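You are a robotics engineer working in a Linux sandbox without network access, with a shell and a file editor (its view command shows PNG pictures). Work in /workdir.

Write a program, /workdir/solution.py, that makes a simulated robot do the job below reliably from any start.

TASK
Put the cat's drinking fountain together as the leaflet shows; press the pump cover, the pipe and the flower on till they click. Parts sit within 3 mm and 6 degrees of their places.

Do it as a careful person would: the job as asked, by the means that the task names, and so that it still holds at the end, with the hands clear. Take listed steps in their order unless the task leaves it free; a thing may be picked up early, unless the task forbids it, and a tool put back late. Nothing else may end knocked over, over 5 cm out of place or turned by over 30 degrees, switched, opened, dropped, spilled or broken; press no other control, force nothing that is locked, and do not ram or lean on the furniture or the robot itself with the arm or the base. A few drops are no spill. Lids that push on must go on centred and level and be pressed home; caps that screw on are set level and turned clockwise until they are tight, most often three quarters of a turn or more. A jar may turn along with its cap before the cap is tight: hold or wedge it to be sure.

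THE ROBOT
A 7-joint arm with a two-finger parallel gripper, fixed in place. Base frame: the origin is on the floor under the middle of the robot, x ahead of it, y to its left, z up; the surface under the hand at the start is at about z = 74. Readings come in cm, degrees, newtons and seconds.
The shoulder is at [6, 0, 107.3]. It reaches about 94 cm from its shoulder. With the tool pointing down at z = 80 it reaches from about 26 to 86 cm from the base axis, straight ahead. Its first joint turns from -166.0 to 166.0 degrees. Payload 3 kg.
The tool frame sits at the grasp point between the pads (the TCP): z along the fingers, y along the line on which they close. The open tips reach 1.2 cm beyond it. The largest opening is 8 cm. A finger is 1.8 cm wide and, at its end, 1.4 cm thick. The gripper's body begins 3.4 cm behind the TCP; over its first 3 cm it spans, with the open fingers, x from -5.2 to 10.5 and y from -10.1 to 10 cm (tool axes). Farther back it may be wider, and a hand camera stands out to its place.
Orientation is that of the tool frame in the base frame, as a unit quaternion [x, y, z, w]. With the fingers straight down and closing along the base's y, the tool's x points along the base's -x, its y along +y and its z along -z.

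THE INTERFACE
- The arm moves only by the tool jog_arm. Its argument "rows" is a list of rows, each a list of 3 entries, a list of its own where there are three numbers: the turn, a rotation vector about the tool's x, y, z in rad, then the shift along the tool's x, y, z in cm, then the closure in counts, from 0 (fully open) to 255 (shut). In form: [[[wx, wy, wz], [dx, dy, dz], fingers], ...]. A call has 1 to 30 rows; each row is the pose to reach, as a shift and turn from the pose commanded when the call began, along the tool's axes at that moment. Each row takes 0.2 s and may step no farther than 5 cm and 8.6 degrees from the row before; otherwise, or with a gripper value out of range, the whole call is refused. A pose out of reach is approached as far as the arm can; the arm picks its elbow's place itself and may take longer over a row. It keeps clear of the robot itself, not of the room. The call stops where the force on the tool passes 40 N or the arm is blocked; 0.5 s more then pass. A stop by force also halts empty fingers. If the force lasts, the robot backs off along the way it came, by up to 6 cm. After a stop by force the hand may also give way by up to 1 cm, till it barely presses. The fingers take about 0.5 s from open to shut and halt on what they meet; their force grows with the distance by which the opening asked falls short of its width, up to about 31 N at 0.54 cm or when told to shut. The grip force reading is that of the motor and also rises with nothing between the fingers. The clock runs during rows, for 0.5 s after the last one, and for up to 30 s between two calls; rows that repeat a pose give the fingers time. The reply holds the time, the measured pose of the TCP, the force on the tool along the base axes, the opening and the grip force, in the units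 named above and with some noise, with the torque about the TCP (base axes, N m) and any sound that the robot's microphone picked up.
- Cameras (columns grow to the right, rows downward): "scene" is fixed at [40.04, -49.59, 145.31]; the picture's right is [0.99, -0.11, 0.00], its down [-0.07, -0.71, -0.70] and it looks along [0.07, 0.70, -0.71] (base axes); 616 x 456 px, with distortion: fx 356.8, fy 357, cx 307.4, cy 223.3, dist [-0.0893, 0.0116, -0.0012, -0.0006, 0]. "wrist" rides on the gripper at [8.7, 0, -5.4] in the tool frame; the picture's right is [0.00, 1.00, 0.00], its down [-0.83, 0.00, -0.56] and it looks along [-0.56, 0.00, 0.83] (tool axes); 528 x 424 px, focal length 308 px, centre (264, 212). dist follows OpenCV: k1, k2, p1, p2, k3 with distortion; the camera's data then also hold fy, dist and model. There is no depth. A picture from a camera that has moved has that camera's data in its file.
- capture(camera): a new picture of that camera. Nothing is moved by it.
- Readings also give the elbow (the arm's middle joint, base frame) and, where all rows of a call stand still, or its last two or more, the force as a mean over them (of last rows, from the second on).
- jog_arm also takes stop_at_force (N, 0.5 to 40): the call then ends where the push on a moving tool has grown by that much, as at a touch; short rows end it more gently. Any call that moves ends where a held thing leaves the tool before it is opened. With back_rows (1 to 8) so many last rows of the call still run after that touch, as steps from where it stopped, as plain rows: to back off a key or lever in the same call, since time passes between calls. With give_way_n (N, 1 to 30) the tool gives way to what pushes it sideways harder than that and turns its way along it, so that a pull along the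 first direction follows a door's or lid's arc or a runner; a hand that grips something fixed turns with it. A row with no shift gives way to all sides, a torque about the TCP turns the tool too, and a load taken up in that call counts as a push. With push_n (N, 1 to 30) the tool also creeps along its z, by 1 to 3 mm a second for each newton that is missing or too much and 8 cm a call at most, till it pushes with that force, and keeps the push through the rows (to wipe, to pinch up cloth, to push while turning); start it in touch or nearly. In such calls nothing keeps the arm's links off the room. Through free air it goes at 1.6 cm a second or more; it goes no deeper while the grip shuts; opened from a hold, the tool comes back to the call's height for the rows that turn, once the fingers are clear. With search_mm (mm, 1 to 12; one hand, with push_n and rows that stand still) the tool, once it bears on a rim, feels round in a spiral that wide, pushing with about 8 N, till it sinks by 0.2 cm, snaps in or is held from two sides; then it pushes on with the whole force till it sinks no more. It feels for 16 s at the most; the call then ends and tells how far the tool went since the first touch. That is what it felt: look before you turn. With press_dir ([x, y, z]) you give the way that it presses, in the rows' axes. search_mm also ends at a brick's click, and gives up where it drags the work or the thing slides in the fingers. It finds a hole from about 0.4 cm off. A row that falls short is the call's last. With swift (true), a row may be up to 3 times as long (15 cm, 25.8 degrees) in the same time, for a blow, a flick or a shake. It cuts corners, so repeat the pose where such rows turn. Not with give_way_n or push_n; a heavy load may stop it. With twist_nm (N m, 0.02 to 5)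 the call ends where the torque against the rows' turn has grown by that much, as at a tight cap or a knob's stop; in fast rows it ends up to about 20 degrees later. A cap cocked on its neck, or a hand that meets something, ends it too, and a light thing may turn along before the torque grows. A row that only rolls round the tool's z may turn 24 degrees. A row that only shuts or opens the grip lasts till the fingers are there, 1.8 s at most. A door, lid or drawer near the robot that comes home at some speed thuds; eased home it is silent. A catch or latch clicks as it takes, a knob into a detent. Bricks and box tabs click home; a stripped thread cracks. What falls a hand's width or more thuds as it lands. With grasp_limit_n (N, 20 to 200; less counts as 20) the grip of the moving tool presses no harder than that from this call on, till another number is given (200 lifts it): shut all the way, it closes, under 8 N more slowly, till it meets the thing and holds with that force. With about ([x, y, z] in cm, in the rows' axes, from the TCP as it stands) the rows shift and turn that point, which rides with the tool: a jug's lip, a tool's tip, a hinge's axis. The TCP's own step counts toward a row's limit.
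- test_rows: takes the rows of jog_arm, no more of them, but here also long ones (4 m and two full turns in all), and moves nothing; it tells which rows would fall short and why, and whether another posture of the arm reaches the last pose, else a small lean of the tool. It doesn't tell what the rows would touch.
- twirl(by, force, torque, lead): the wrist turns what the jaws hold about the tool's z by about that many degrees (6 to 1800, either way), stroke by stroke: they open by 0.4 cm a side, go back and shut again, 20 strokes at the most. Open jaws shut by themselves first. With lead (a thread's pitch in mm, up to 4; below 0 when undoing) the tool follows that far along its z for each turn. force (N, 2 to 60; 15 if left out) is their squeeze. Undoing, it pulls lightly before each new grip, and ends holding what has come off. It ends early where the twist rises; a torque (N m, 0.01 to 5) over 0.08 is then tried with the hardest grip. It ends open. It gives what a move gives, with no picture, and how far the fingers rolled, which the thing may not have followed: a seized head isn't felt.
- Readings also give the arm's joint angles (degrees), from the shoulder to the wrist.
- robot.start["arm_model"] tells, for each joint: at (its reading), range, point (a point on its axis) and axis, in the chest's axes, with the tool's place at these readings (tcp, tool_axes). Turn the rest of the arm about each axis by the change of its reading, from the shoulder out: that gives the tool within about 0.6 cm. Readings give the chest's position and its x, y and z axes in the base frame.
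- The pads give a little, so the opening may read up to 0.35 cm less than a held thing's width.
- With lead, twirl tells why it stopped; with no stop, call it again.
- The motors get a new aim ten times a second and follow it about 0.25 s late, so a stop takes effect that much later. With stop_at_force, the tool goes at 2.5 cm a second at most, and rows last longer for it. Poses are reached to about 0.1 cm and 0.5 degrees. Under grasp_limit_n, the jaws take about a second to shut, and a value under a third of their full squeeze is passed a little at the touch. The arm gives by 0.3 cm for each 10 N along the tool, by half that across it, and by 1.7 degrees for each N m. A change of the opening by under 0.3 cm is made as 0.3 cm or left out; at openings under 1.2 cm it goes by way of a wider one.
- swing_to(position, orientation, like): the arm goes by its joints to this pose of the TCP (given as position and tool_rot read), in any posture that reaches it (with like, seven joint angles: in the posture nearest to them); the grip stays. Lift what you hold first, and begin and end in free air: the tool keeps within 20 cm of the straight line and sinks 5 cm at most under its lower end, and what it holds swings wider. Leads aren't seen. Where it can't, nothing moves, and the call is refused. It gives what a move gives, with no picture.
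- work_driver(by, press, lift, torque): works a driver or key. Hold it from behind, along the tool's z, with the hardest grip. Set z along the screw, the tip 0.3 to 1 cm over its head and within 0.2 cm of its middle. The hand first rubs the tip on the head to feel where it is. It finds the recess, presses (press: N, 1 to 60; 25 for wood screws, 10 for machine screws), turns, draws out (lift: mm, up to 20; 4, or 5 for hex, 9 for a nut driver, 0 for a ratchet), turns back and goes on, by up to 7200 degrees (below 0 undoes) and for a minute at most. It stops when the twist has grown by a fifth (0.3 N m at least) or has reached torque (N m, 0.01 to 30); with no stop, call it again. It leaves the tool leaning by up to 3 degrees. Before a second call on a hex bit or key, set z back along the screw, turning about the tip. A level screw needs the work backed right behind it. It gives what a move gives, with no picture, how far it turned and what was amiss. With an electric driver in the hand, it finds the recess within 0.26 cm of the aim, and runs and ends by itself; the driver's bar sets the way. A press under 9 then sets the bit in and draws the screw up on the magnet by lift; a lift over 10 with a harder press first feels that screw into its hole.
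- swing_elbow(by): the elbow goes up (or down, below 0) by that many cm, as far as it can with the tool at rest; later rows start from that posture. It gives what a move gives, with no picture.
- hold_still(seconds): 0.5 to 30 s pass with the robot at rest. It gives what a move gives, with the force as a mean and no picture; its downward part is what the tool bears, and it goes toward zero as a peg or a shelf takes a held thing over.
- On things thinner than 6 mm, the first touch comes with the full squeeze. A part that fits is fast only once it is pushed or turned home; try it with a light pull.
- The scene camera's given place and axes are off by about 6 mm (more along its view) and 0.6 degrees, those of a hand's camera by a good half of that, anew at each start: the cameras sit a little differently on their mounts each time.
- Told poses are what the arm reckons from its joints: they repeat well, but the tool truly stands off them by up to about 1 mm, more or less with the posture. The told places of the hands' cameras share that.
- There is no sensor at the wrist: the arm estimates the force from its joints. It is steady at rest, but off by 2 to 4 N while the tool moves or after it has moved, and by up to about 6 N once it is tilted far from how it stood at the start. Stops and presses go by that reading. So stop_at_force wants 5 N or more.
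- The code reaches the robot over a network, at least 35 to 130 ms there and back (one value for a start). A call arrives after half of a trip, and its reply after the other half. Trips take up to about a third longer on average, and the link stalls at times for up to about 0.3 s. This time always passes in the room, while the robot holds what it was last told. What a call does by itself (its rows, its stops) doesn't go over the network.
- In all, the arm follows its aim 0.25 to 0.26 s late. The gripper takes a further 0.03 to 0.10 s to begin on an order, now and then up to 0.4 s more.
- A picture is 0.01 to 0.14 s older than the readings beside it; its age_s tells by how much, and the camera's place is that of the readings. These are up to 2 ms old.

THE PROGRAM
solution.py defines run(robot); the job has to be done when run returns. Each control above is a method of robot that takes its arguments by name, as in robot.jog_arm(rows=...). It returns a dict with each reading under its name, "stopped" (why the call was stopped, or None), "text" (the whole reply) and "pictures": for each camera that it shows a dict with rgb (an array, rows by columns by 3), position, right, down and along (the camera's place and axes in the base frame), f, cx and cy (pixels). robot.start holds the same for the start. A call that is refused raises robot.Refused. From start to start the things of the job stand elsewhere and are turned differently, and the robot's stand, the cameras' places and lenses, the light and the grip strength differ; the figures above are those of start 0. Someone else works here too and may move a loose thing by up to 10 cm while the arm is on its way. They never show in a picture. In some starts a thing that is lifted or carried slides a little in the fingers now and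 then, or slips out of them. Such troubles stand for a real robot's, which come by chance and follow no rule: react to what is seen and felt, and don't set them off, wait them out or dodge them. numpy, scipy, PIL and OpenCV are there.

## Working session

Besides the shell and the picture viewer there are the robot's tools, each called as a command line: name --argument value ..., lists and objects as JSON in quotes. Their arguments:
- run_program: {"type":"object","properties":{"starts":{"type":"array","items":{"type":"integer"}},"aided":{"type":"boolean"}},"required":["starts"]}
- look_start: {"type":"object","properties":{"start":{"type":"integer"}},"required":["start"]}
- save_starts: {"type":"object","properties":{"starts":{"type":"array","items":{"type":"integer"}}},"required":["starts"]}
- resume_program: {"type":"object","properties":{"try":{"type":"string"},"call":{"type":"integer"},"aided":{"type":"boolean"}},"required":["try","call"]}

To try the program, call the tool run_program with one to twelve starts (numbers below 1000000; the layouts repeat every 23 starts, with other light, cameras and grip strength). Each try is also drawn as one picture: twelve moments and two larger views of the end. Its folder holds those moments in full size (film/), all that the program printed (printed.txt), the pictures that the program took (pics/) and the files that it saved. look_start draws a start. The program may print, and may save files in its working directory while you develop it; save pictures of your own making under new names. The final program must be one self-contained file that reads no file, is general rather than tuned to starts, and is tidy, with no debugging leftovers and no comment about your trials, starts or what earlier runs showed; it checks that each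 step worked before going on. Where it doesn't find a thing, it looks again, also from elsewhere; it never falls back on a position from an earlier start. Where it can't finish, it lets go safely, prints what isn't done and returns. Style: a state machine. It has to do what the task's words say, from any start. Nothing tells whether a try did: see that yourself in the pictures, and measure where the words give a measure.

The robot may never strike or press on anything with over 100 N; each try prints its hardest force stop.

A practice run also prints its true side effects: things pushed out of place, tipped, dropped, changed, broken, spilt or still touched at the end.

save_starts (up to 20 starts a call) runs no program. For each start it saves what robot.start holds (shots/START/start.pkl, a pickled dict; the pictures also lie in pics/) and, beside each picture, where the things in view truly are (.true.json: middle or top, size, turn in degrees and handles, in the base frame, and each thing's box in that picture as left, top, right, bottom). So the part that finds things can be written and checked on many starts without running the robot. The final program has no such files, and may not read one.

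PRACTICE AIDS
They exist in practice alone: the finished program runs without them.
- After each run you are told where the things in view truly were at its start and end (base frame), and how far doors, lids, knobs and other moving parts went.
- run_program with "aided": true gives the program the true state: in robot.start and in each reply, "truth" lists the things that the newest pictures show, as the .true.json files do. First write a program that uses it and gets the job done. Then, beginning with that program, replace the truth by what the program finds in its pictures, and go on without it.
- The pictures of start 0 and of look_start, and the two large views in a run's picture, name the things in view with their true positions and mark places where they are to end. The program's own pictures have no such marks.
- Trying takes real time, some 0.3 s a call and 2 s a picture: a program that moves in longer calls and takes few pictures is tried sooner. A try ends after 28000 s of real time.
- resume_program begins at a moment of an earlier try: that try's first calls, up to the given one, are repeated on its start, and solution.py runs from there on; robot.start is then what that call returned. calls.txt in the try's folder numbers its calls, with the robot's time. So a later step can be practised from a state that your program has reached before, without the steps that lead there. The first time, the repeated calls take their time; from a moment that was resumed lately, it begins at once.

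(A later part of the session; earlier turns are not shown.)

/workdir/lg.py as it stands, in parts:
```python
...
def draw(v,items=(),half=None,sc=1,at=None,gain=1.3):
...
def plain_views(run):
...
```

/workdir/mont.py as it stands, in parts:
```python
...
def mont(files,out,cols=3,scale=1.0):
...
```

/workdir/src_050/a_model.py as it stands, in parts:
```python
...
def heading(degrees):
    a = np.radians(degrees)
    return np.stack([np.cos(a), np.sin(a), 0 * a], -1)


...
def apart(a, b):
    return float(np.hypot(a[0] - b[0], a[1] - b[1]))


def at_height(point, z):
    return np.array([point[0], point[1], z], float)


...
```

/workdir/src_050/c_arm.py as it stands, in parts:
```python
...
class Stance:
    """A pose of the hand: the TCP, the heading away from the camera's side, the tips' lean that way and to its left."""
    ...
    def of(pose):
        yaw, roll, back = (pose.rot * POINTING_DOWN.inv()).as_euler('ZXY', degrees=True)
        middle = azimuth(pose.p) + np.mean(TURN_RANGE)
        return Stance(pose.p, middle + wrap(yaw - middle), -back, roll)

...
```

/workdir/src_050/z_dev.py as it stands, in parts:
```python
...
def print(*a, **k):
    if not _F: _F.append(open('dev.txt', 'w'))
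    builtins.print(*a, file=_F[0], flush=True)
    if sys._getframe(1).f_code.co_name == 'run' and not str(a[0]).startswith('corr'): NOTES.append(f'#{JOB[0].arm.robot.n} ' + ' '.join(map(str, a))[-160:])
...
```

```bash
cd /workdir && cat mont.py; cat > chk.py <<'E'
from lg import *
rows=[]
for run in sys.argv[2:]:
    V=plain_views(run); vs=list(V.values()); last=vs[-1]
    basin=at_height(last.tool.p-3.5*heading(Stance.of(last.tool).yaw),80)
    sel=[v for v in vs if apart(v.tool.p,basin)<4.5 and min(abs(v.tool.p[2]-88),abs(v.tool.p[2]-90.5))<0.35 and apart(v.tool.p,basin)>1.5]
    low=[v for v in sel if v.tool.p[2]<89]; high=[v for v in sel if v.tool.p[2]>89]
    pick=low[1:3]+low[-1:]+high[:1]+high[-3:]
    print(run,[v.n for v in sel])
    rows.append(np.hstack([draw(v,half=130,sc=0.85,at=basin) for v in pick]))
cv2.imwrite(sys.argv[1],np.vstack(rows))
E
python chk.py pics/chk053.png 053_start21 053_start22 053_start201 053_start215 053_start233
```

```text
import sys,cv2,numpy as np
def mont(files,out,cols=3,scale=1.0):
    ims=[cv2.imread(f) if isinstance(f,str) else f for f in files]
    ims=[cv2.resize(i,None,fx=scale,fy=scale,interpolation=cv2.INTER_CUBIC if scale>1 else cv2.INTER_AREA) if scale!=1 else i for i in ims]
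    h=max(i.shape[0] for i in ims); w=max(i.shape[1] for i in ims)
    rows=(len(ims)+cols-1)//cols
    M=np.zeros((rows*h,cols*w,3),np.uint8)
    for k,i in enumerate(ims):
        M[k//cols*h:k//cols*h+i.shape[0],k%cols*w:k%cols*w+i.shape[1]]=i
    cv2.imwrite(out,M)
if __name__=='__main__':
    mont(sys.argv[4:],sys.argv[1],int(sys.argv[2]),float(sys.argv[3]))
053_start21 [36, 70, 98, 131, 179, 255, 281, 283, 325, 351, 353, 379, 409]
053_start22 [34, 72, 103, 139, 182, 217, 255, 257, 282, 314, 316, 341, 372]
053_start201 [33, 63, 97, 151, 200, 246, 275, 277, 305, 336, 338, 363, 395]
053_start215 [34, 93, 124, 156, 201, 204, 221, 224, 241, 274, 300, 302, 330, 361, 363, 391, 423]
053_start233 [32, 64, 97, 132, 197, 201, 219, 251, 280, 282, 312, 370, 372, 398, 426]
```

View /workdir/pics/chk053.png

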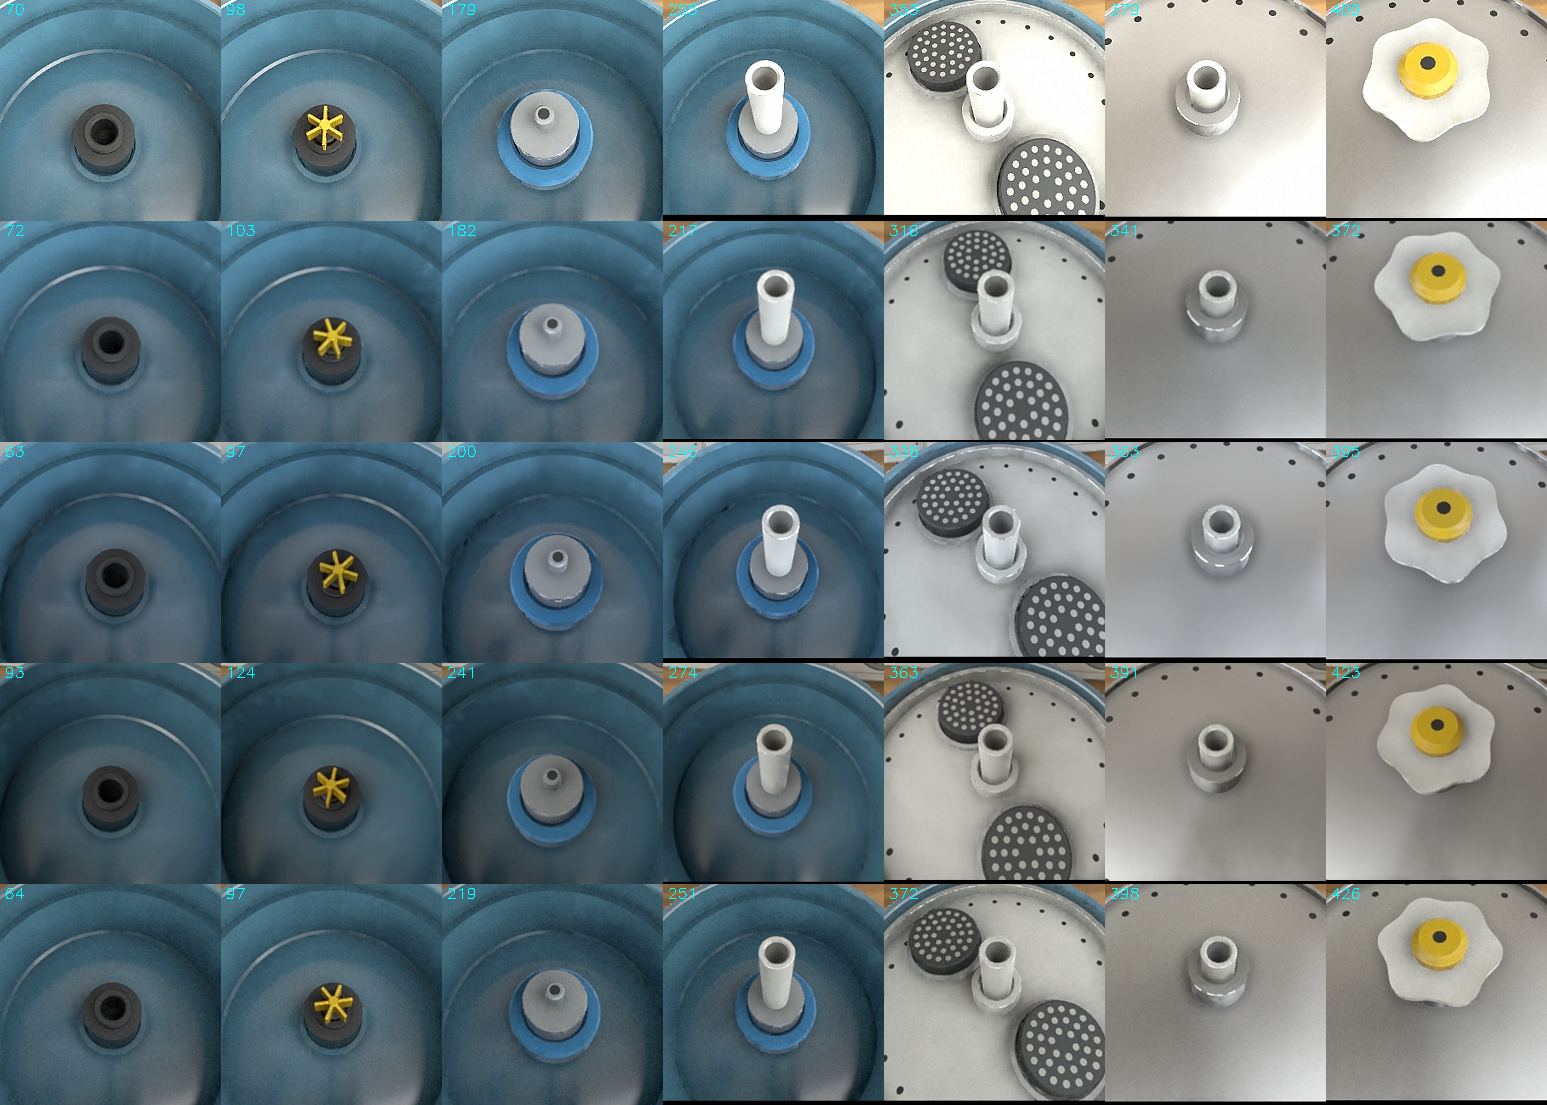

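run_program --starts '[245,265,292,304,323]'

```text
start 245: the program ran to its end; ended at 771 s after 452 calls; force stops 0; side effects: none; picture: runs/054_start245/film.png
truly, at the start (base frame, cm): fountain basin middle [64.3, 37.3, 77.9], turned -44.0 degrees; fountain pump middle [56.8, 73.2, 75.6], turned -129.0 degrees; pump impeller middle [35.6, 30.5, 75.6], turned 151.0 degrees; filter tray middle [76.2, 18.0, 75.0], turned 21.0 degrees; carbon filter middle [92.5, -4.8, 74.7], turned 134.0 degrees; carbon filter middle [81.9, 0.0, 74.7], turned 105.0 degrees; drinking dish middle [26.4, 43.0, 75.4], turned -48.0 degrees; pump cover middle [49.1, 22.4, 75.5], turned -83.0 degrees; riser pipe middle [49.2, 67.0, 77.7], turned -45.0 degrees; flower spout middle [55.8, 11.7, 75.2], turned 114.0 degrees
truly, at the end (base frame, cm): fountain basin middle [64.3, 37.3, 77.9], turned -44.0 degrees; drinking dish middle [64.3, 37.3, 82.6], turned -81.0 degrees; flower spout middle [64.3, 37.2, 85.5], turned 135.0 degrees; leaflet middle [87.0, 53.3, 87.3], turned -54.0 degrees; drying stand middle [46.7, 64.6, 75.1], turned -135.0 degrees
pipe: the part left the fingers
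tray: the part left the fingers
The fountain is assembled.

start 265: the program ran to its end; ended at 761 s after 451 calls; force stops 0; side effects: none; picture: runs/054_start265/film.png
truly, at the start (base frame, cm): fountain basin middle [50.0, 45.1, 77.9], turned -44.0 degrees; fountain pump middle [49.8, 64.0, 75.6], turned -50.0 degrees; pump impeller middle [14.5, 79.8, 75.6], turned 151.0 degrees; foam ring middle [10.1, 67.2, 75.1], turned 62.0 degrees; filter tray middle [64.7, 30.9, 75.0], turned 26.0 degrees; carbon filter middle [69.6, 12.9, 74.7], turned 16.0 degrees; carbon filter middle [86.4, 36.9, 74.7], turned 15.0 degrees; drinking dish middle [30.3, 55.6, 75.4], turned -38.0 degrees; pump cover middle [37.2, 35.9, 75.5], turned 104.0 degrees; riser pipe middle [22.9, 77.1, 77.7], turned -30.0 degrees; flower spout middle [44.5, 23.9, 75.2], turned 80.0 degrees
truly, at the end (base frame, cm): fountain basin middle [50.0, 45.2, 77.9], turned -44.0 degrees; drinking dish middle [50.0, 45.3, 82.6], turned -59.0 degrees; flower spout middle [50.0, 45.2, 85.5], turned 94.0 degrees; leaflet middle [64.8, 71.4, 87.3], turned -48.0 degrees
pump: the part left the fingers
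pump: the part left the fingers
ring: the part is not in its place
The fountain is assembled.

start 292: the program ran to its end; ended at 663 s after 384 calls; force stops 0; side effects: none; picture: runs/054_start292/film.png
truly, at the start (base frame, cm): fountain basin middle [59.0, -14.6, 77.9], turned -103.0 degrees; fountain pump middle [46.5, -8.7, 75.6], turned 2.0 degrees; pump impeller middle [67.1, 28.8, 75.6], turned 80.0 degrees; foam ring middle [43.1, 5.1, 75.1], turned 32.0 degrees; filter tray middle [48.3, -34.0, 75.0], turned -31.0 degrees; carbon filter middle [34.9, -50.8, 74.7], turned 55.0 degrees; carbon filter middle [84.1, -40.3, 74.7], turned -77.0 degrees; drinking dish middle [65.5, 6.7, 75.4], turned -106.0 degrees; pump cover middle [60.2, -45.7, 75.5], turned 50.0 degrees; riser pipe middle [76.9, 18.7, 77.7], turned -110.0 degrees; flower spout middle [59.3, -56.6, 75.2], turned 42.0 degrees
truly, at the end (base frame, cm): fountain basin middle [59.0, -14.6, 77.9], turned -103.0 degrees; drinking dish middle [59.0, -14.7, 82.6], turned -129.0 degrees; flower spout middle [59.0, -14.6, 85.5], turned 73.0 degrees; leaflet middle [89.2, -10.4, 87.3], turned -95.0 degrees
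ring: the part is no longer between the fingers
ring: the part is not in its place
The fountain is assembled.

start 304: the program ran to its end; ended at 605 s after 371 calls; force stops 0; side effects: none; picture: runs/054_start304/film.png
truly, at the start (base frame, cm): fountain basin middle [58.3, -19.2, 77.9], turned -100.0 degrees; fountain pump middle [55.8, 23.1, 75.6], turned 155.0 degrees; pump impeller middle [45.3, 13.5, 75.6], turned 16.0 degrees; foam ring middle [76.1, -8.7, 75.1], turned -171.0 degrees; filter tray middle [51.0, -44.4, 75.0], turned -171.0 degrees; carbon filter middle [67.2, -60.9, 74.7], turned -53.0 degrees; carbon filter middle [49.6, -65.0, 74.7], turned 45.0 degrees; drinking dish middle [62.6, 3.4, 75.4], turned -104.0 degrees; pump cover middle [68.3, -46.0, 75.5], turned 153.0 degrees; riser pipe middle [82.5, 15.7, 77.7], turned -130.0 degrees; flower spout middle [67.1, -39.1, 75.2], turned 178.0 degrees
truly, at the end (base frame, cm): fountain basin middle [58.3, -19.2, 77.9], turned -100.0 degrees; drinking dish middle [58.4, -19.2, 82.6], turned -128.0 degrees; flower spout middle [58.3, -19.3, 85.5], turned -169.0 degrees; leaflet middle [91.5, -21.2, 87.3], turned -92.0 degrees
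ring: the part is not in its place
filter 1: the part left the fingers
The fountain is assembled.

start 323: the program ran to its end; ended at 847 s after 488 calls; force stops 0; side effects: none; picture: runs/054_start323/film.png
truly, at the start (base frame, cm): fountain basin middle [52.0, 29.8, 77.9], turned -58.0 degrees; fountain pump middle [48.2, 76.8, 75.6], turned 114.0 degrees; pump impeller middle [53.9, 64.4, 75.6], turned 107.0 degrees; foam ring middle [21.8, 45.1, 75.1], turned 39.0 degrees; filter tray middle [62.5, 10.4, 75.0], turned 119.0 degrees; carbon filter middle [72.1, -4.6, 74.7], turned -158.0 degrees; carbon filter middle [77.9, 13.2, 74.7], turned 44.0 degrees; drinking dish middle [42.5, 48.8, 75.4], turned -56.0 degrees; pump cover middle [72.2, 24.8, 75.5], turned -1.0 degrees; riser pipe middle [31.6, 64.3, 77.7], turned -71.0 degrees; flower spout middle [50.7, -0.3, 75.2], turned -46.0 degrees; drying stand middle [28.3, 63.2, 75.1], turned -161.0 degrees
truly, at the end (base frame, cm): fountain basin middle [60.0, 29.8, 77.9], turned -61.0 degrees; drinking dish middle [60.1, 29.8, 82.6], turned -80.0 degrees; flower spout middle [60.1, 29.8, 85.5], turned -17.0 degrees; leaflet middle [85.3, 40.4, 87.3], turned -63.0 degrees
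filter 2: the part is not in its place
filter 2: the hand cannot get at the part
filter 2: the hand cannot get at the part
filter 2: the part is not in its place
filter 2: the hand cannot get at the part
The fountain is assembled.
```

```bash
cd /workdir && python chk.py pics/chk054.png 054_start245 054_start265 054_start292 054_start304 054_start323; cat > t47.py <<'E'
from lg import *
V=plain_views(sys.argv[1])
print([(n,*v.tool.p.round(1).tolist()) for n,v in V.items() if int(sys.argv[2])<=n<=int(sys.argv[3])])
E
python t47.py 054_start323 0 999; head -3 runs/054_start323/calls.txt
```

```text
054_start245 [50, 122, 150, 182, 255, 308, 355, 358, 385, 435, 437, 465, 498]
054_start265 [69, 135, 180, 207, 253, 256, 272, 306, 333, 335, 366, 436, 438, 466, 495]
054_start292 [34, 69, 104, 136, 197, 200, 217, 256, 283, 285, 318, 371, 374, 401, 429]
054_start304 [35, 68, 99, 132, 186, 189, 206, 243, 270, 272, 331, 358, 361, 386, 415]
054_start323 [53, 108, 158, 191, 236, 271, 299, 301, 336, 366, 369, 372, 375, 427, 430, 433, 485, 487, 509, 537]
[(5, 22.1, 49.5, 105.9), (7, 39.5, 39.8, 105.8), (10, 53.1, 21.9, 105.8), (12, 58.0, 0.0, 105.9), (15, 53.2, -22.0, 105.9), (17, 39.4, -39.9, 105.8), (21, 45.3, 53.0, 91.9), (24, 42.4, 48.9, 84.9), (26, 42.4, 49.0, 84.9), (29, 42.3, 49.0, 84.8), (33, 55.1, 31.8, 87.9), (37, 22.1, 49.6, 105.8), (39, 39.5, 40.0, 105.8), (42, 53.2, 22.0, 105.9), (44, 58.0, -0.1, 105.8), (47, 53.1, -22.0, 106.0), (49, 39.4, -39.9, 105.9), (53, 63.6, 31.5, 87.9), (57, 48.0, 76.8, 86.4), (64, 48.0, 76.6, 76.4), (68, 48.0, 76.6, 78.5), (71, 42.0, 68.0, 79.3), (80, 42.1, 68.3, 87.4), (87, 42.3, 68.2, 77.3), (90, 42.3, 68.2, 79.5), (98, 60.6, 29.8, 87.1), (101, 60.6, 29.8, 79.5), (108, 63.5, 31.5, 87.9), (111, 53.9, 64.5, 86.9), (117, 54.0, 64.4, 77.0), (121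, 53.9, 64.4, 79.1), (124, 54.1, 60.1, 80.0), (131, 54.0, 60.1, 87.3), (138, 54.0, 60.1, 77.4), (141, 54.0, 60.1, 79.6), (146, 60.3, 29.8, 87.2), (149, 60.3, 29.7, 81.8), (158, 63.5, 31.5, 88.0), (161, 72.4, 24.8, 85.7), (168, 72.3, 24.8, 75.7), (171, 72.4, 24.8, 77.9), (174, 60.4, 29.8, 85.4), (178, 60.3, 29.7, 81.2), (191, 63.5, 31.5, 87.8), (193, 21.9, 45.3, 85.7), (200, 21.7, 45.2, 75.6), (203, 21.8, 45.2, 77.8), (209, 60.5, 29.8, 85.3), (212, 60.5, 29.9, 82.7), (222, 60.6, 29.9, 80.9), (224, 60.6, 29.9, 80.9), (236, 63.6, 31.5, 87.9), (239, 31.6, 64.5, 89.8), (245, 31.6, 64.4, 79.9), (248, 31.6, 64.4, 82.1), (255, 60.4, 29.8, 89.0), (258, 60.4, 29.8, 86.5), (271, 63.5, 31.5, 90.3), (273, 62.6, 10.5, 86.3), (280, 62.5, 10.5, 76.4), (283, 62.5, 10.5, 78.6), (286, 60.5, 29.8, 89.9), (289, 60.5, 29.8, 88.6), (299, 63.6, 31.5, 90.3), (301, 64.0, 30.3, 90.4), (303, 72.3, -4.5, 86.1), (309, 72.1, -4.7, 75.9), (313, 72.2, -4.7, 78.1), (318, 59.9, 34.5, 85.7), (321, 59.9, 34.5, 84.4), (336, 63.9, 30.3, 90.4), (338, 78.1, 13.3, 85.8), (341, 77.9, 13.3, 75.9), (344, 77.9, 13.3, 78.1), (348, 60.8, 25.6, 85.7), (352, 60.8, 25.8, 84.4), (366, 63.7, 30.5, 90.3), (369, 63.7, 30.6, 90.4), (372, 63.6, 30.6, 90.3), (375, 63.6, 30.6, 90.4), (378, 60.1, 25.7, 91.6), (384, 60.3, 25.6, 81.6), (387, 60.3, 25.5, 83.8), (391, 60.0, 14.1, 78.5), (397, 60.1, 14.0, 86.0), (403, 60.1, 14.0, 75.9), (406, 60.1, 14.0, 78.1), (409, 60.8, 25.8, 85.7), (412, 60.7, 25.9, 84.4), (427, 63.6, 30.6, 90.3), (430, 63.6, 30.7, 90.3), (433, 63.6, 30.6, 90.4), (435, 60.2, 25.8, 91.6), (442, 60.3, 25.9, 81.6), (445, 60.3, 25.9, 83.8), (449, 60.0, 14.1, 78.7), (455, 60.2, 14.5, 86.0), (461, 60.3, 14.5, 75.9), (464, 60.2, 14.5, 78.0), (467, 60.8, 25.9, 85.6), (470, 60.8, 25.8, 84.3), (485, 63.6, 30.7, 90.4), (487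, 63.2, 31.5, 90.4), (489, 42.5, 48.9, 86.7), (492, 42.5, 48.9, 76.8), (495, 42.6, 48.9, 78.9), (499, 60.0, 29.8, 90.3), (502, 60.1, 29.8, 89.0), (509, 63.1, 31.6, 90.3), (511, 50.9, -0.2, 85.8), (514, 50.8, -0.3, 76.0), (517, 50.7, -0.3, 78.1), (521, 59.9, 29.8, 89.5), (524, 60.1, 29.8, 88.2), (537, 63.2, 31.6, 90.3)]
1 1.2 s jog_arm
2 3.0 s jog_arm
3 7.0 s jog_arm
```

View /workdir/pics/chk054.png

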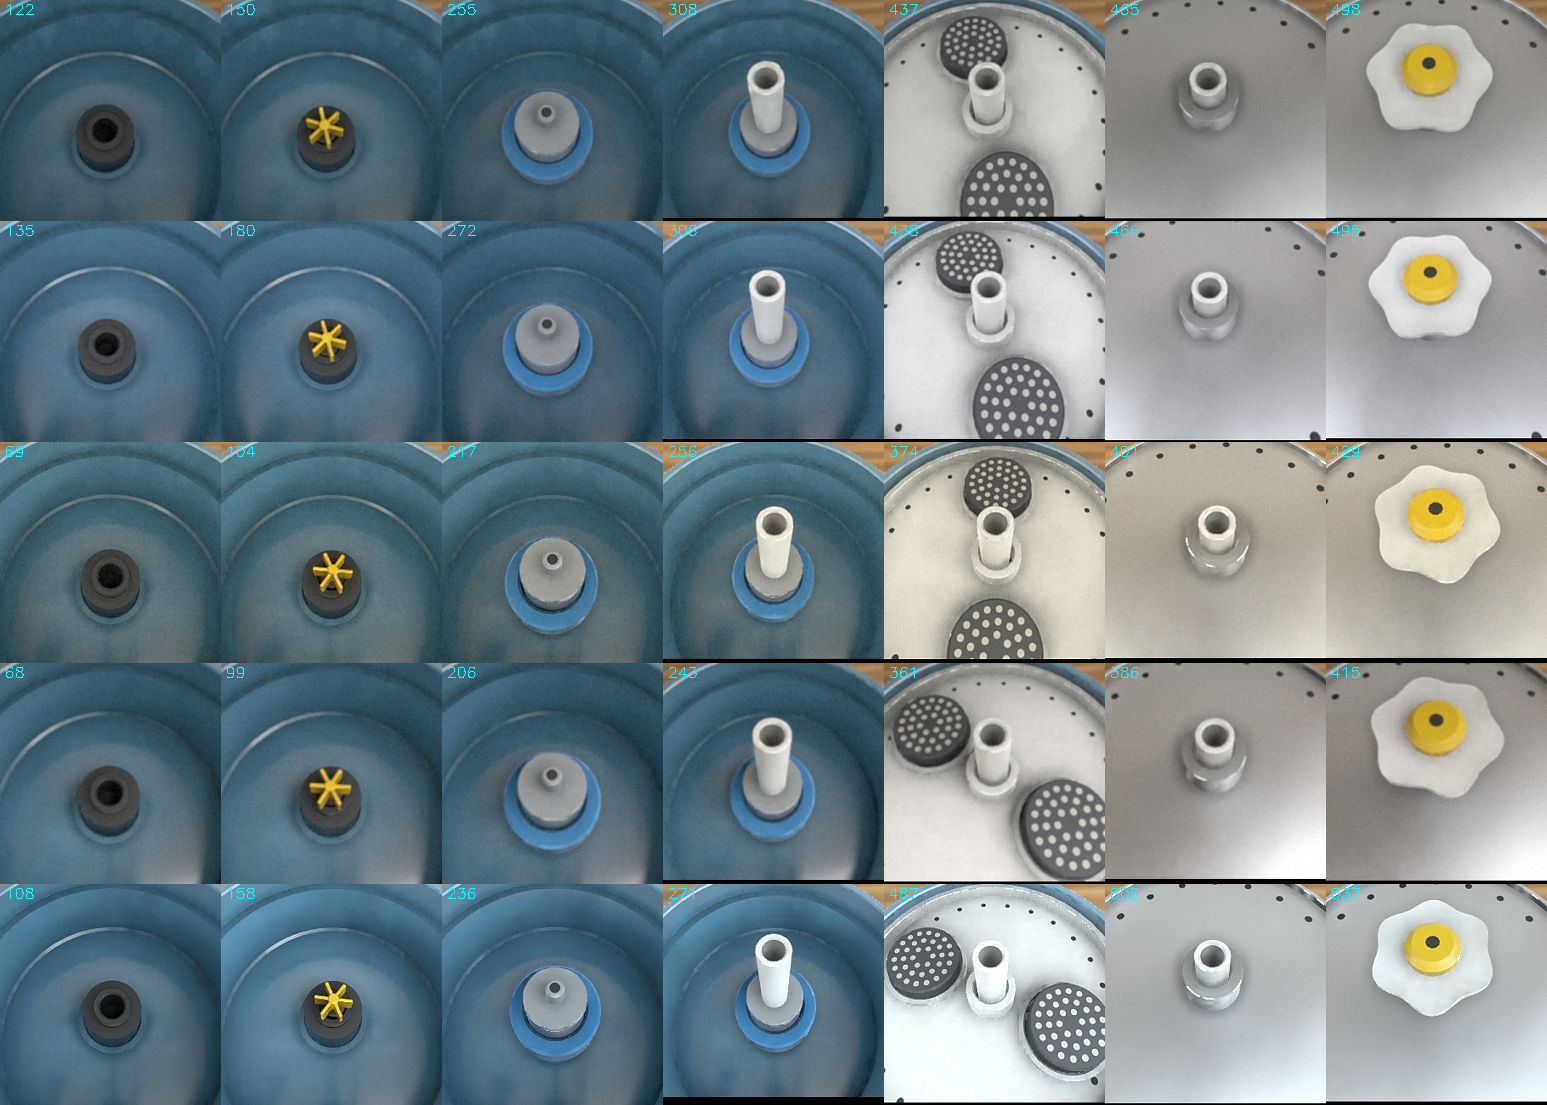

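```bash
cd /workdir && cat > t48.py <<'E'
from lg import *
V=plain_views('054_start323')
mont([draw(V[n],sc=1.0,gain=1.0) for n in (301,336,352,366,427,485)],'pics/t48.png',3)
E
python t48.py; sed -n 316,336p runs/054_start323/calls.txt
```

```text
316 525.7 s jog_arm
317 526.9 s jog_arm
318 544.1 s jog_arm
319 545.5 s jog_arm
320 546.9 s jog_arm
321 548.4 s jog_arm
322 549.9 s jog_arm
323 554.5 s jog_arm
324 554.5 s capture
325 556.0 s jog_arm
326 557.2 s jog_arm
327 557.3 s capture
328 563.6 s jog_arm
329 564.8 s jog_arm
330 564.9 s capture
331 571.2 s jog_arm
332 572.4 s jog_arm
333 572.5 s capture
334 581.5 s jog_arm
335 581.6 s capture
336 583.3 s jog_arm
```

View /workdir/pics/t48.png

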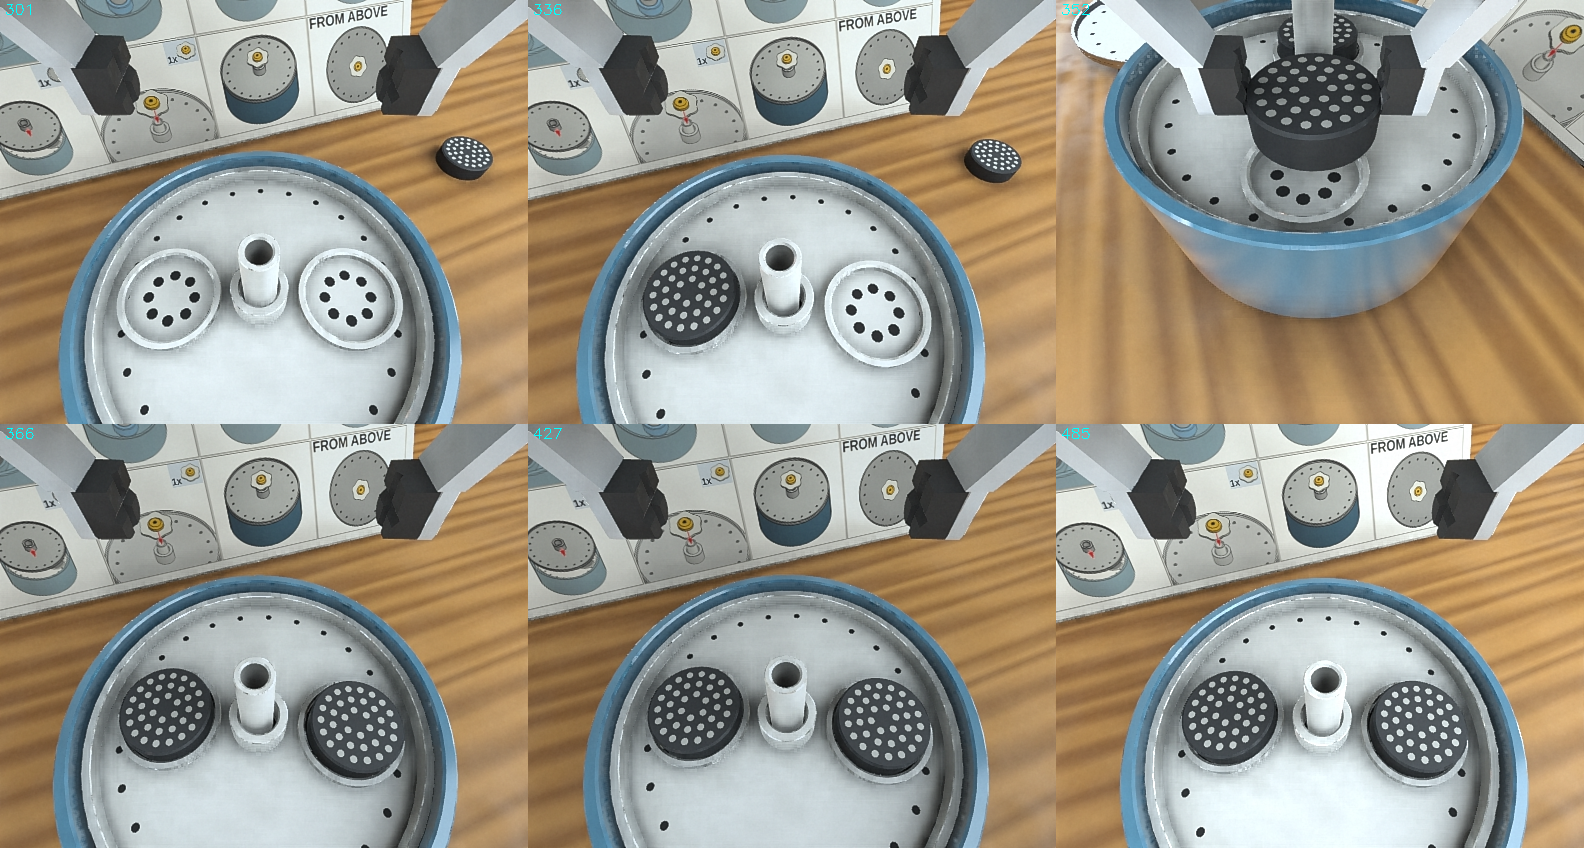

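```bash
cd /workdir && sed -n 225,292p src/a_model.py; grep -n "^def \|^class \|^[A-Z_, ]* = " src/b_vision.py; sed -n '/^def measure/,/^def /p' src/b_vision.py
```

```text
VANES = tuple(Box((-1.05, -0.08, 2.2), (1.05, 0.08, 3.2), turn('z', a)) for a in (0, 60, 120))
WELL_OFFSET = 4.6
STAND_TOP = 0.6
CARD = Box((-21.0, 0.0, -0.2), (21.0, 29.7, 0.0), turn('x', 63.1))

SHAPES = {
    'basin': Shape(
        (Tube(8.99, 8.38, 0, 7.7), Tube(8.89, 8.48, 7.7, 7.8), Tube(8.9, 0, 0, 0.6), Tube(8.9, 7.79, 0, 5.62),
         Tube(2.3, 1.9, 0.6, 1.4)),
        rims=((8.99, 7.7), (8.38, 7.7)),
        patches=((8.3, 7.8, 360, 'blue', None), (7.0, 7.8, 360, 'blue', None)),
        surround=(9.9, 0, 7.8), deck=0.6),
    'pump': Shape(
        (Tube(1.78, 0.72, 0.92, 2.83), Tube(1.72, 0, 0, 0.92), Tube(1.2, 0.72, 2.83, 3.15)),
        rims=((1.78, 2.83), (1.72, 0.04), (0.72, 3.15), (1.2, 3.15), (1.78, 0.92)), walls=((1.77, 0.5, 2.8),),
        patches=((1.4, 2.8, 360, 'plain', -0.7), (0.4, 3.1, 360, 'plain', -1.5), (1.7, 0.8, 120, 'plain', -0.8)),
        surround=(2.2, 0, 2.9), rests=(0, 90, 180), steady=12.0),
    'impeller': Shape(
        (Tube(0.65, 0, 0, 1.9), Tube(0.28, 0, 1.9, 3.2)) + VANES,
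        rims=((0.65, 0.0),), walls=((0.65, 0, 1.9),), blades=VANES, period=60.0,
        patches=((0.3, 3.0, 360, 'yellow', None), (0.6, 2.8, 360, 'yellow', None), (0.3, 0.4, 120, 'any', -0.8)),
        surround=(1.45, 0.3, 3.0), rests=(0, 80, 180), steady=4.0),
    'cover': Shape(
        (Tube(1.8, 0, 0, 1.82), Tube(1.7, 0, 1.82, 1.9), Tube(0.48, 0, 1.9, 3.09)),
        rims=((1.8, 1.82), (1.81, 0.02), (0.27, 3.09)), walls=((1.8, 0, 1.82), (0.48, 1.9, 3.0)),
        patches=((1.4, 1.9, 360, 'plain', 0.1), (0.8, 1.9, 360, 'plain', 0.1), (1.7, 0.6, 120, 'plain', -0.15)),
        surround=(2.2, 0, 2.0), rests=(0, 90, 137), steady=12.0),
    'ring': Shape(
        (Tube(2.8, 1.87, 0.14, 2.02), Tube(2.55, 2.1, 0, 2.2)),
        rims=((2.8, 2.02), (1.87, 2.02), (2.81, 0.14), (1.87, 0.12)), walls=((2.8, 0.1, 2.0),),
        patches=((2.3, 2.2, 360, 'blue', None), (2.6, 0.8, 120, 'blue', None)),
        surround=(3.1, 0, 2.2), rests=(0, 90), steady=15.0),
    'pipe': Shape(
        (Tube(0.8, 0.53, 0, 6.16),),
        rims=((0.8, 6.16), (0.52, 6.13), (0.81, 0.03), (0.52, 0.03)), walls=((0.8, 0, 6.2),),
        patches=((0.4, 0.8, 120, 'plain', 0.3), (0.4, 2.5, 120, 'plain', 0.45), (0.4, 4.4, 120, 'plain', 0.45)),
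        surround=(1.2, 0, 6.2), rests=(0, 90), steady=2.5),
    'tray': Shape(
        (Tube(8.27, 7.85, 0, 1.2), Tube(8.27, 0.85, 0, 0.4), Tube(1.38, 0.85, 0, 2.0)),
        rims=((8.27, 1.2), (8.27, 0.0), (0.85, 2.0)), period=180.0,
        dots=(np.delete(circle(7.0, 0.41, 24), [0, 12], 0),
              circle(1.2, 0.41, 8, (WELL_OFFSET, 0)), circle(1.2, 0.41, 8, (-WELL_OFFSET, 0))),
        patches=((7.8, 1.2, 360, 'plain', 0.5), (5.5, 0.4, 360, 'plain', 0.55), (2.5, 0.4, 360, 'plain', 0.55)),
        surround=(8.65, 0, 1.2), deck=0.4),
    'filter': Shape(
        (Tube(2.19, 0, 0.07, 1.39), Tube(2.05, 0, 0, 1.5)),
        rims=((2.19, 1.39), (2.19, 0.07)), walls=((2.19, 0, 1.4),),
        patches=((1.75, 1.5, 360, 'plain', -0.2), (1.1, 1.5, 360, 'plain', -0.1), (2.1, 0.6, 120, 'plain', -0.85)),
        surround=(2.55, 0, 1.5), rests=(0, 90), steady=15.0),
    'dish': Shape(
        (Tube(8.9, 0.9, 0.5, 0.9), Tube(8.9, 8.5, 0.5, 1.4), Tube(1.5, 0.9, 0, 2.8)),
        rims=((8.9, 1.4),), period=18.0, dots=(circle(7.4, 0.9, 20),),
        patches=((8.4, 1.0, 360, 'plain', None), (5.5, 0.9, 360, 'plain', None), (3.0, 0.9, 360, 'plain', None)),
        surround=(9.4, 0.4, 1.4), deck=0.9),
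    'flower': Shape(
        (Tube(1.2, 0.83, 0, 1.5), Tube(1.9, 0, 1.5, 1.66), Tube(2.5, 1.9, 1.5, 1.78), Tube(1.15, 0, 1.66, 2.08),
         Tube(0.85, 0, 2.08, 2.4)),
        rims=((0.26, 2.4), (1.15, 1.68), (1.16, 2.08), (1.2, 0.0)), petals=((2.5, 1.78, 0.2),), period=60.0,
        patches=((0.7, 2.3, 360, 'yellow', None), (1.8, 1.7, 360, 'plain', 0.55)),
        surround=(2.9, 1.0, 1.7), rests=(0, 48), steady=8.0),
    'stand': Shape(
        (Box((-6.0, -2.5, 0.0), (6.0, 2.5, STAND_TOP)), Box((-5.2, -1.6, 1.0), (5.2, 1.6, 2.2))), deck=STAND_TOP),
    'leaflet': Shape(
        (replace(CARD, low=(-21.0, 0.0, -1.0)), Box((-14.0, 7.0, 0.0), (14.0, 19.3, 13.0))),
        blades=(CARD,), period=360.0),
}
5:HUES = {'plain': (0.0, 0.0), 'blue': (-0.36, 0.22), 'yellow': (0.22, -0.95), 'green': (-0.2, -0.22)}
8:def log_colour(rgb):
14:def pick(image, uv):
20:def finger_solids(gap):
29:class View:
137:def likeness(view, shape, feet):
159:def candidates(view, kind, z):
184:def outline(view, shape, pose, blockers):
217:def best_shift(view, shape, pose, shifts, blockers):
227:def edge_matches(view, shape, pose, blockers, reach):
243:def dot_pairs(view, shape, pose, blockers, reach):
255:def dot_matches(view, shape, pose, blockers, reach):
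261:def align_dots(view, shape, pose, spread):
280:FLAT = (1.0, 0.001, 0.001)   # how free a fit is: across (cm), in height (cm), in tilt (degrees)
281:FREE = (1.0, 1.0, 20.0)
285:class Fit:
290:def measure(views, shape, guess, freedom=FLAT, spread=0.4, blockers=(), plane=np.eye(3)[:2]):
339:def find_leaflet(views):
367:class Table:
375:def find_table(views, things, margin=8.0):
391:def find_stand(views, near):
406:def from_afar(kind):
412:def sightings(views, kind, z=TABLE):
425:class Patch:
427:    HALF = 36
461:def stands_out(view, shape, pose, blockers):
469:def confirm(view, shape, guess, spread, blockers):
475:def recognise(view, shape, place, blockers):
486:def strays(view, shape, blockers, level):
def measure(views, shape, guess, freedom=FLAT, spread=0.4, blockers=(), plane=np.eye(3)[:2]):
    """Fits a thing's pose to pictures, from a guess that is off by at most spread in a plane."""
    pose = guess
    if shape.dots:
        pose = align_dots(views[0], shape, guess, spread)
    elif spread:
        steps = np.arange(-spread, spread + 1e-6, max(0.05, spread / 14))
        shifts = np.stack(np.meshgrid(steps, steps), -1).reshape(-1, 2) @ plane
        turns = np.arange(0, shape.period, 5.0) if 0 < shape.period < 360 else [0.0]
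        pose = max((best_shift(views[0], shape, Pose(guess.p, guess.rot * turn('z', a)), shifts, blockers)
                    for a in turns), key=lambda found: found[0])[1]
    start = pose
    across, height, tilt = freedom
    swivel = 20.0 if 10 < guess.tilt < 170 else 0.001
    sigma = np.r_[across, across, height, np.radians([tilt, tilt, swivel, 20.0 if shape.period else 0.001])]

    def moved(x):
        rot = Rot.from_rotvec(x[3:6]) * start.rot * Rot.from_rotvec(x[6] * UP)
        return Pose(start.apply(shape.middle) + x[:3] - rot.apply(shape.middle), rot)

    def errors(x, matches):
        now = moved(x)
        return np.concatenate([((v.project(now.apply(points)) - found) * normals).sum(1)
                               for v, (points, found, normals, _) in zip(views, matches)])

    x = np.zeros(7)
    for reach in (5, 4, 3, 2, 2):
        if shape.dots:
            matches = [dot_matches(v, shape, pose, blockers, 0.08 * reach) for v in views]
        else:
            matches = [edge_matches(v, shape, pose, blockers, reach) for v in views]
        weights = np.concatenate([m[3] for m in matches])
        if len(weights) < 8:
            return Fit(guess, 0.0)
        slope = np.stack([(errors(x + 1e-4 * e, matches) - errors(x, matches)) / 1e-4 for e in np.eye(7)], 1)
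        for _ in range(3):
            error = errors(x, matches)
            w = weights / (1 + (error / (0.35 * reach)) ** 2)
            x = x - np.linalg.solve(slope.T @ (w[:, None] * slope) + np.diag(sigma ** -2),
                                    slope.T @ (w * error) + x / sigma ** 2)
        pose = moved(x)
    if shape.dots:
        pairs = [dot_pairs(v, shape, pose, blockers, 0.08) for v in views]
        return Fit(pose, sum(len(p[0]) for p in pairs) / max(8, sum(p[2] for p in pairs)))
    return Fit(pose, float(np.mean((np.abs(errors(x, matches)) < 1.3) * weights)))


# ---------------------------------------------------------------- taking stock of the table

def find_leaflet(views):
```

```bash
cd /workdir && cat > t48.py <<'E'
from lg import *
V=plain_views('054_start323')
mont([draw(V[n],sc=1.0,gain=1.0) for n in (299,309,321)],'pics/t48.png',3)
E
python t48.py; sed -n 286,324p runs/054_start323/calls.txt | tr '\n' ';'
```

```text
286 461.1 s jog_arm;287 464.3 s jog_arm;288 465.8 s jog_arm;289 467.6 s jog_arm;290 468.8 s jog_arm;291 486.2 s jog_arm;292 487.6 s jog_arm;293 488.8 s jog_arm;294 490.4 s jog_arm;295 495.0 s jog_arm;296 495.1 s capture;297 497.9 s jog_arm;298 497.9 s capture;299 499.6 s jog_arm;300 502.2 s jog_arm;301 502.3 s capture;302 503.7 s jog_arm;303 505.5 s jog_arm;304 505.6 s capture;305 507.3 s jog_arm;306 509.3 s jog_arm;307 513.7 s jog_arm;308 513.8 s capture;309 515.1 s jog_arm;310 516.9 s jog_arm;311 517.0 s capture;312 518.2 s jog_arm;313 519.4 s jog_arm;314 522.6 s jog_arm;315 523.9 s jog_arm;316 525.7 s jog_arm;317 526.9 s jog_arm;318 544.1 s jog_arm;319 545.5 s jog_arm;320 546.9 s jog_arm;321 548.4 s jog_arm;322 549.9 s jog_arm;323 554.5 s jog_arm;324 554.5 s capture;
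```

View /workdir/pics/t48.png

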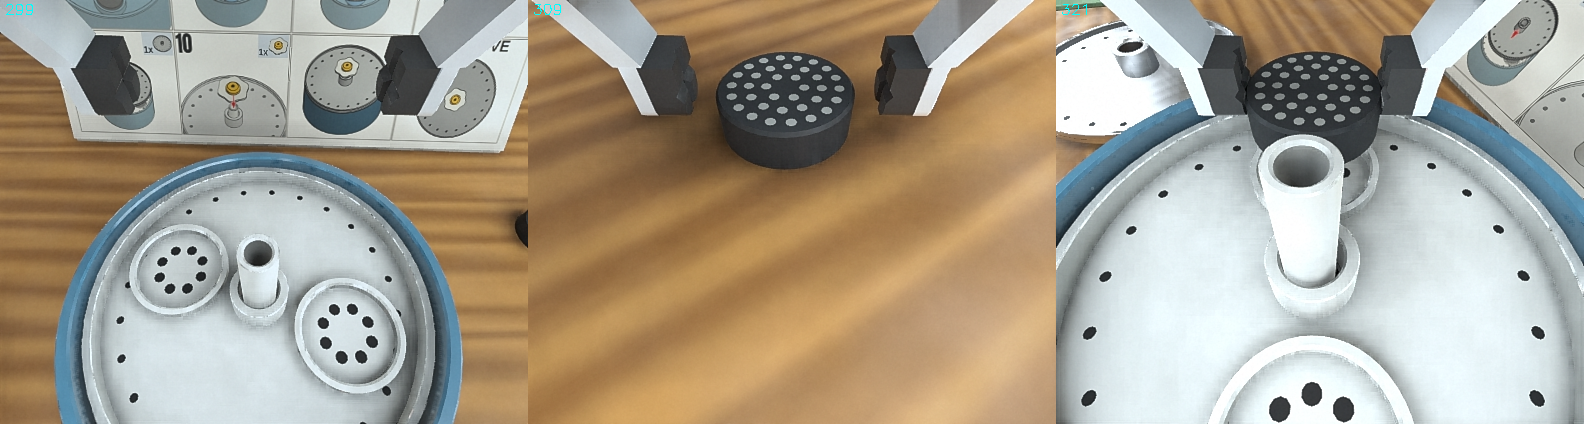

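```bash
cd /workdir && sed -n '/def seat/,/def slide_on/p' src/e_job.py; cat src/z_dev.py; cat seg.sh; for r in runs/05[0-4]_start* runs/04[6-9]_start*; do awk -v r=$r '{d=$2-t; if(d>14 && NR>40 && $4=="jog_arm" && p=="jog_arm") s=s" "$1"("int(d)")"; t=$2; p=$4} END{if(s) print r, s, "of", NR}' $r/calls.txt; done
```

```text
    def seat(self, clicks):
        """Lowers the part into its place, feeling for it if it catches on an edge."""
        part, arm = self.part, self.arm
        seat = self.aim(part.seat)
        limit = LOWEST_IN_BASIN + 0.04 * abs(seat.lean)
        bottom = max(seat.p[2] - 0.2, limit)
        enough = max(seat.p[2], limit) + (0.3 if part.clicks else 0.18)
        for force in (6.0, 9.0):
            if arm.pose.p[2] > enough:
                arm.lower(seat.at_height(bottom), force=force)
        for feel in ({}, {'search_mm': 3}):
            if arm.pose.p[2] > enough and arm.clicks == clicks:
                arm.hold(6, push_n=8, **feel)
                arm.lower(arm.stance.at_height(bottom))
        if arm.pose.p[2] > enough + 0.05 and arm.clicks == clicks:
            raise Trouble('the part does not go in')

    def slide_on(self):


# ======================= development harness (not part of the final program)
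import pickle, time, traceback, sys
np.set_printoptions(precision=2, suppress=True, linewidth=200)
LOG = []
CAP = 900
import builtins
_F = []
NOTES = []
def print(*a, **k):
    if not _F: _F.append(open('dev.txt', 'w'))
    builtins.print(*a, file=_F[0], flush=True)
    if sys._getframe(1).f_code.co_name == 'run' and not str(a[0]).startswith('corr'): NOTES.append(f'#{JOB[0].arm.robot.n} ' + ' '.join(map(str, a))[-160:])
_KIND = {'spout': 'flower'}
class _Spy:
    def __init__(s, robot):
        s.r = robot; s.start = robot.start; s.Refused = robot.Refused; s.n = 0; s.truth = robot.start.get('truth', [])
    def __getattr__(s, name):
        f = getattr(s.r, name)
        def g(**kw):
            if s.n > CAP: raise RuntimeError('call cap')
            r = f(**kw); s.n += 1
            if name == 'capture': s.truth = r.get('truth', []); s.pic = s.n
            skip = ('time_s','position','tool_rot','ft_force','torque','finger_gap','finger_force','joint angles','elbow','chest position','chest axes',"joints allow a turn about the tool's z of",'mean force','truth')
            ex = [l[:150] for l in r['text'].split('\n') if l.split(':')[0] not in skip and name != 'capture']
            opts = {k: v for k, v in kw.items() if k != 'rows'}
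            if ex or r['stopped'] or (name == 'jog_arm' and opts):
                print(f"    #{s.n} t{r['time_s']:.0f} {opts} {r['position']} F{r['ft_force']} gap {r['finger_gap']} {r['finger_force']} {ex}")
            return r
        return g
_measure = measure
def measure(views, shape, guess, *a, **k):
    fit = _measure(views, shape, guess, *a, **k)
    who = sys._getframe(1).f_code.co_name
    if who not in ('sightings', 'find_leaflet', 'calibrate', 'on_calibrate', 'confirm', '<genexpr>', 'perched') and sys._getframe(2).f_code.co_name != '<genexpr>': _note(who, views, shape, guess, fit)
    return fit
_confirm = confirm
def confirm(view, shape, guess, *a):
    fit = _confirm(view, shape, guess, *a)
    if sys._getframe(1).f_code.co_name == 'locate': _note('on_find', [view], shape, guess, fit)
    return fit
_recognise = recognise
def recognise(view, shape, place, *a):
    fit = _recognise(view, shape, place, *a); _note('recognise', [view], shape, Pose(place), fit); return fit
def _note(who, views, shape, guess, fit):
    if not hasattr(views[0], 'n'): views[0].n, views[0].truth = JOB[0].arm.robot.pic, JOB[0].arm.robot.truth
    k = next((k for k, v in SHAPES.items() if v.solids is shape.solids), '?')
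    T = [t for t in getattr(views[0], 'truth', []) if _KIND.get(t['name'].split()[-1], t['name'].split()[-1]) == k]
    tx = ''
    if T:
        t = min(T, key=lambda t: apart(t['centre'], fit.pose.p))
        h = max(getattr(s, 'high') if isinstance(s, Tube) else s.high[2] for s in shape.solids)
        tx = f"err {fit.pose.apply(h / 2 * UP) - t['centre']} ttilt {t['tilt']}"
    loc = views[0].tool.inv() * fit.pose
    print(f"  [{views[0].n}] {who} {k} sup {fit.support:.2f} d {fit.pose.p - guess.p} tilt {fit.pose.tilt:.1f} tool {loc.p} {tx}")
    LOG.append(('fit', who, k, views[0].n, (guess.p, guess.rot.as_quat()), (fit.pose.p, fit.pose.rot.as_quat()), fit.support))
_look = Eye.look
def look(self):
    v = _look(self); spy = self.arm.robot; v.truth = spy.truth; v.n = spy.n
    job = JOB[0]
    LOG.append(('view', v.n, dict(rgb=v.rgb, cam=(v.camera.p, v.camera.rot.as_quat()), tool=(v.tool.p, v.tool.rot.as_quat()), f=v.focal, c=v.centre, gap=v.gap, white=v.white, hue=v.table_hue, truth=v.truth,
        world={k: (p.p, p.rot.as_quat()) for k, p in job.world.poses.items()}, held=None if job.held is None else (job.held.p, job.held.rot.as_quat()), step=job.part.name, state=STATE[0])))
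    return v
Eye.look = look
JOB = [None]; STATE = [None]
def _wrap(name):
    f = getattr(Job, name)
    def g(self):
        STATE[0] = name
        a = self.arm
        print(f"{name} {self.part.name} #{a.robot.n} t{a.reading['time_s']:.0f} cpu{time.process_time():.0f}" + (f" grasp {self.grasp.stance.polar} n{self.grasp.regrasps}" if name == 'on_grasp' else ''))
        LOG.append(('state', name, a.robot.n, _snapshot(self)))
        return f(self)
    setattr(Job, name, g)
def _pack(p): return None if p is None else (p.p, p.rot.as_quat())
def _snapshot(j):
    return dict(world={k: _pack(p) for k, p in j.world.poses.items()}, held=_pack(j.held), placed=list(j.placed), mount=_pack(j.eye.mount), corr=_pack(j.eye.correction), white=j.eye.white, hue=j.eye.table_hue, counts=j.arm.counts)
for _n in [n for n in vars(Job) if n.startswith('on_')]: _wrap(_n)
def run(robot):
    JOB[0] = job = Job(_Spy(robot))
    try:
        job.run()
    except Exception:
        print(traceback.format_exc())
    finally:
        print('corr', job.eye.correction.p, np.degrees(job.eye.correction.rot.as_rotvec()), 'white', job.eye.white, job.eye.table_hue)
        for e in LOG:
            if e[0] == 'view': e[2]['rgb'] = cv2.imencode('.png', e[2]['rgb'])[1]
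        pickle.dump(LOG, open('log.pkl', 'wb'))
        builtins.print(' | '.join(NOTES))
#!/bin/bash
# seg.sh run from to
python - "$@" <<'P'
import sys,re
run,a,b=sys.argv[1],int(sys.argv[2]),int(sys.argv[3]); n=0
for l in open(f'/workdir/runs/{run}/dev.txt'):
    m=re.search(r'#(\d+)|^\s+\[(\d+)\]',l)
    if m: n=int(m.group(1) or m.group(2))
    l=l.replace("the force on the tool changed by as much as was asked","FORCE").replace("'stop_at_force'","saf"); l=re.sub(r"; the commanded.*| cpu\d+","",l); l=re.sub(r' +',' ',l)
    if a<=n<=b: print(l.rstrip()[:(400 if "TRIAL" in l else 170)])
P
runs/050_start82  334(17) of 366
runs/051_start16  212(17) of 304
runs/054_start245  261(17) of 452
runs/054_start323  291(17) 318(17) of 488
runs/047_start92  209(17) of 354awk: fatal: cannot open file `runs/046_start69/calls.txt' for reading: No such file or directory
awk: fatal: cannot open file `runs/046_start70/calls.txt' for reading: No such file or directory
```

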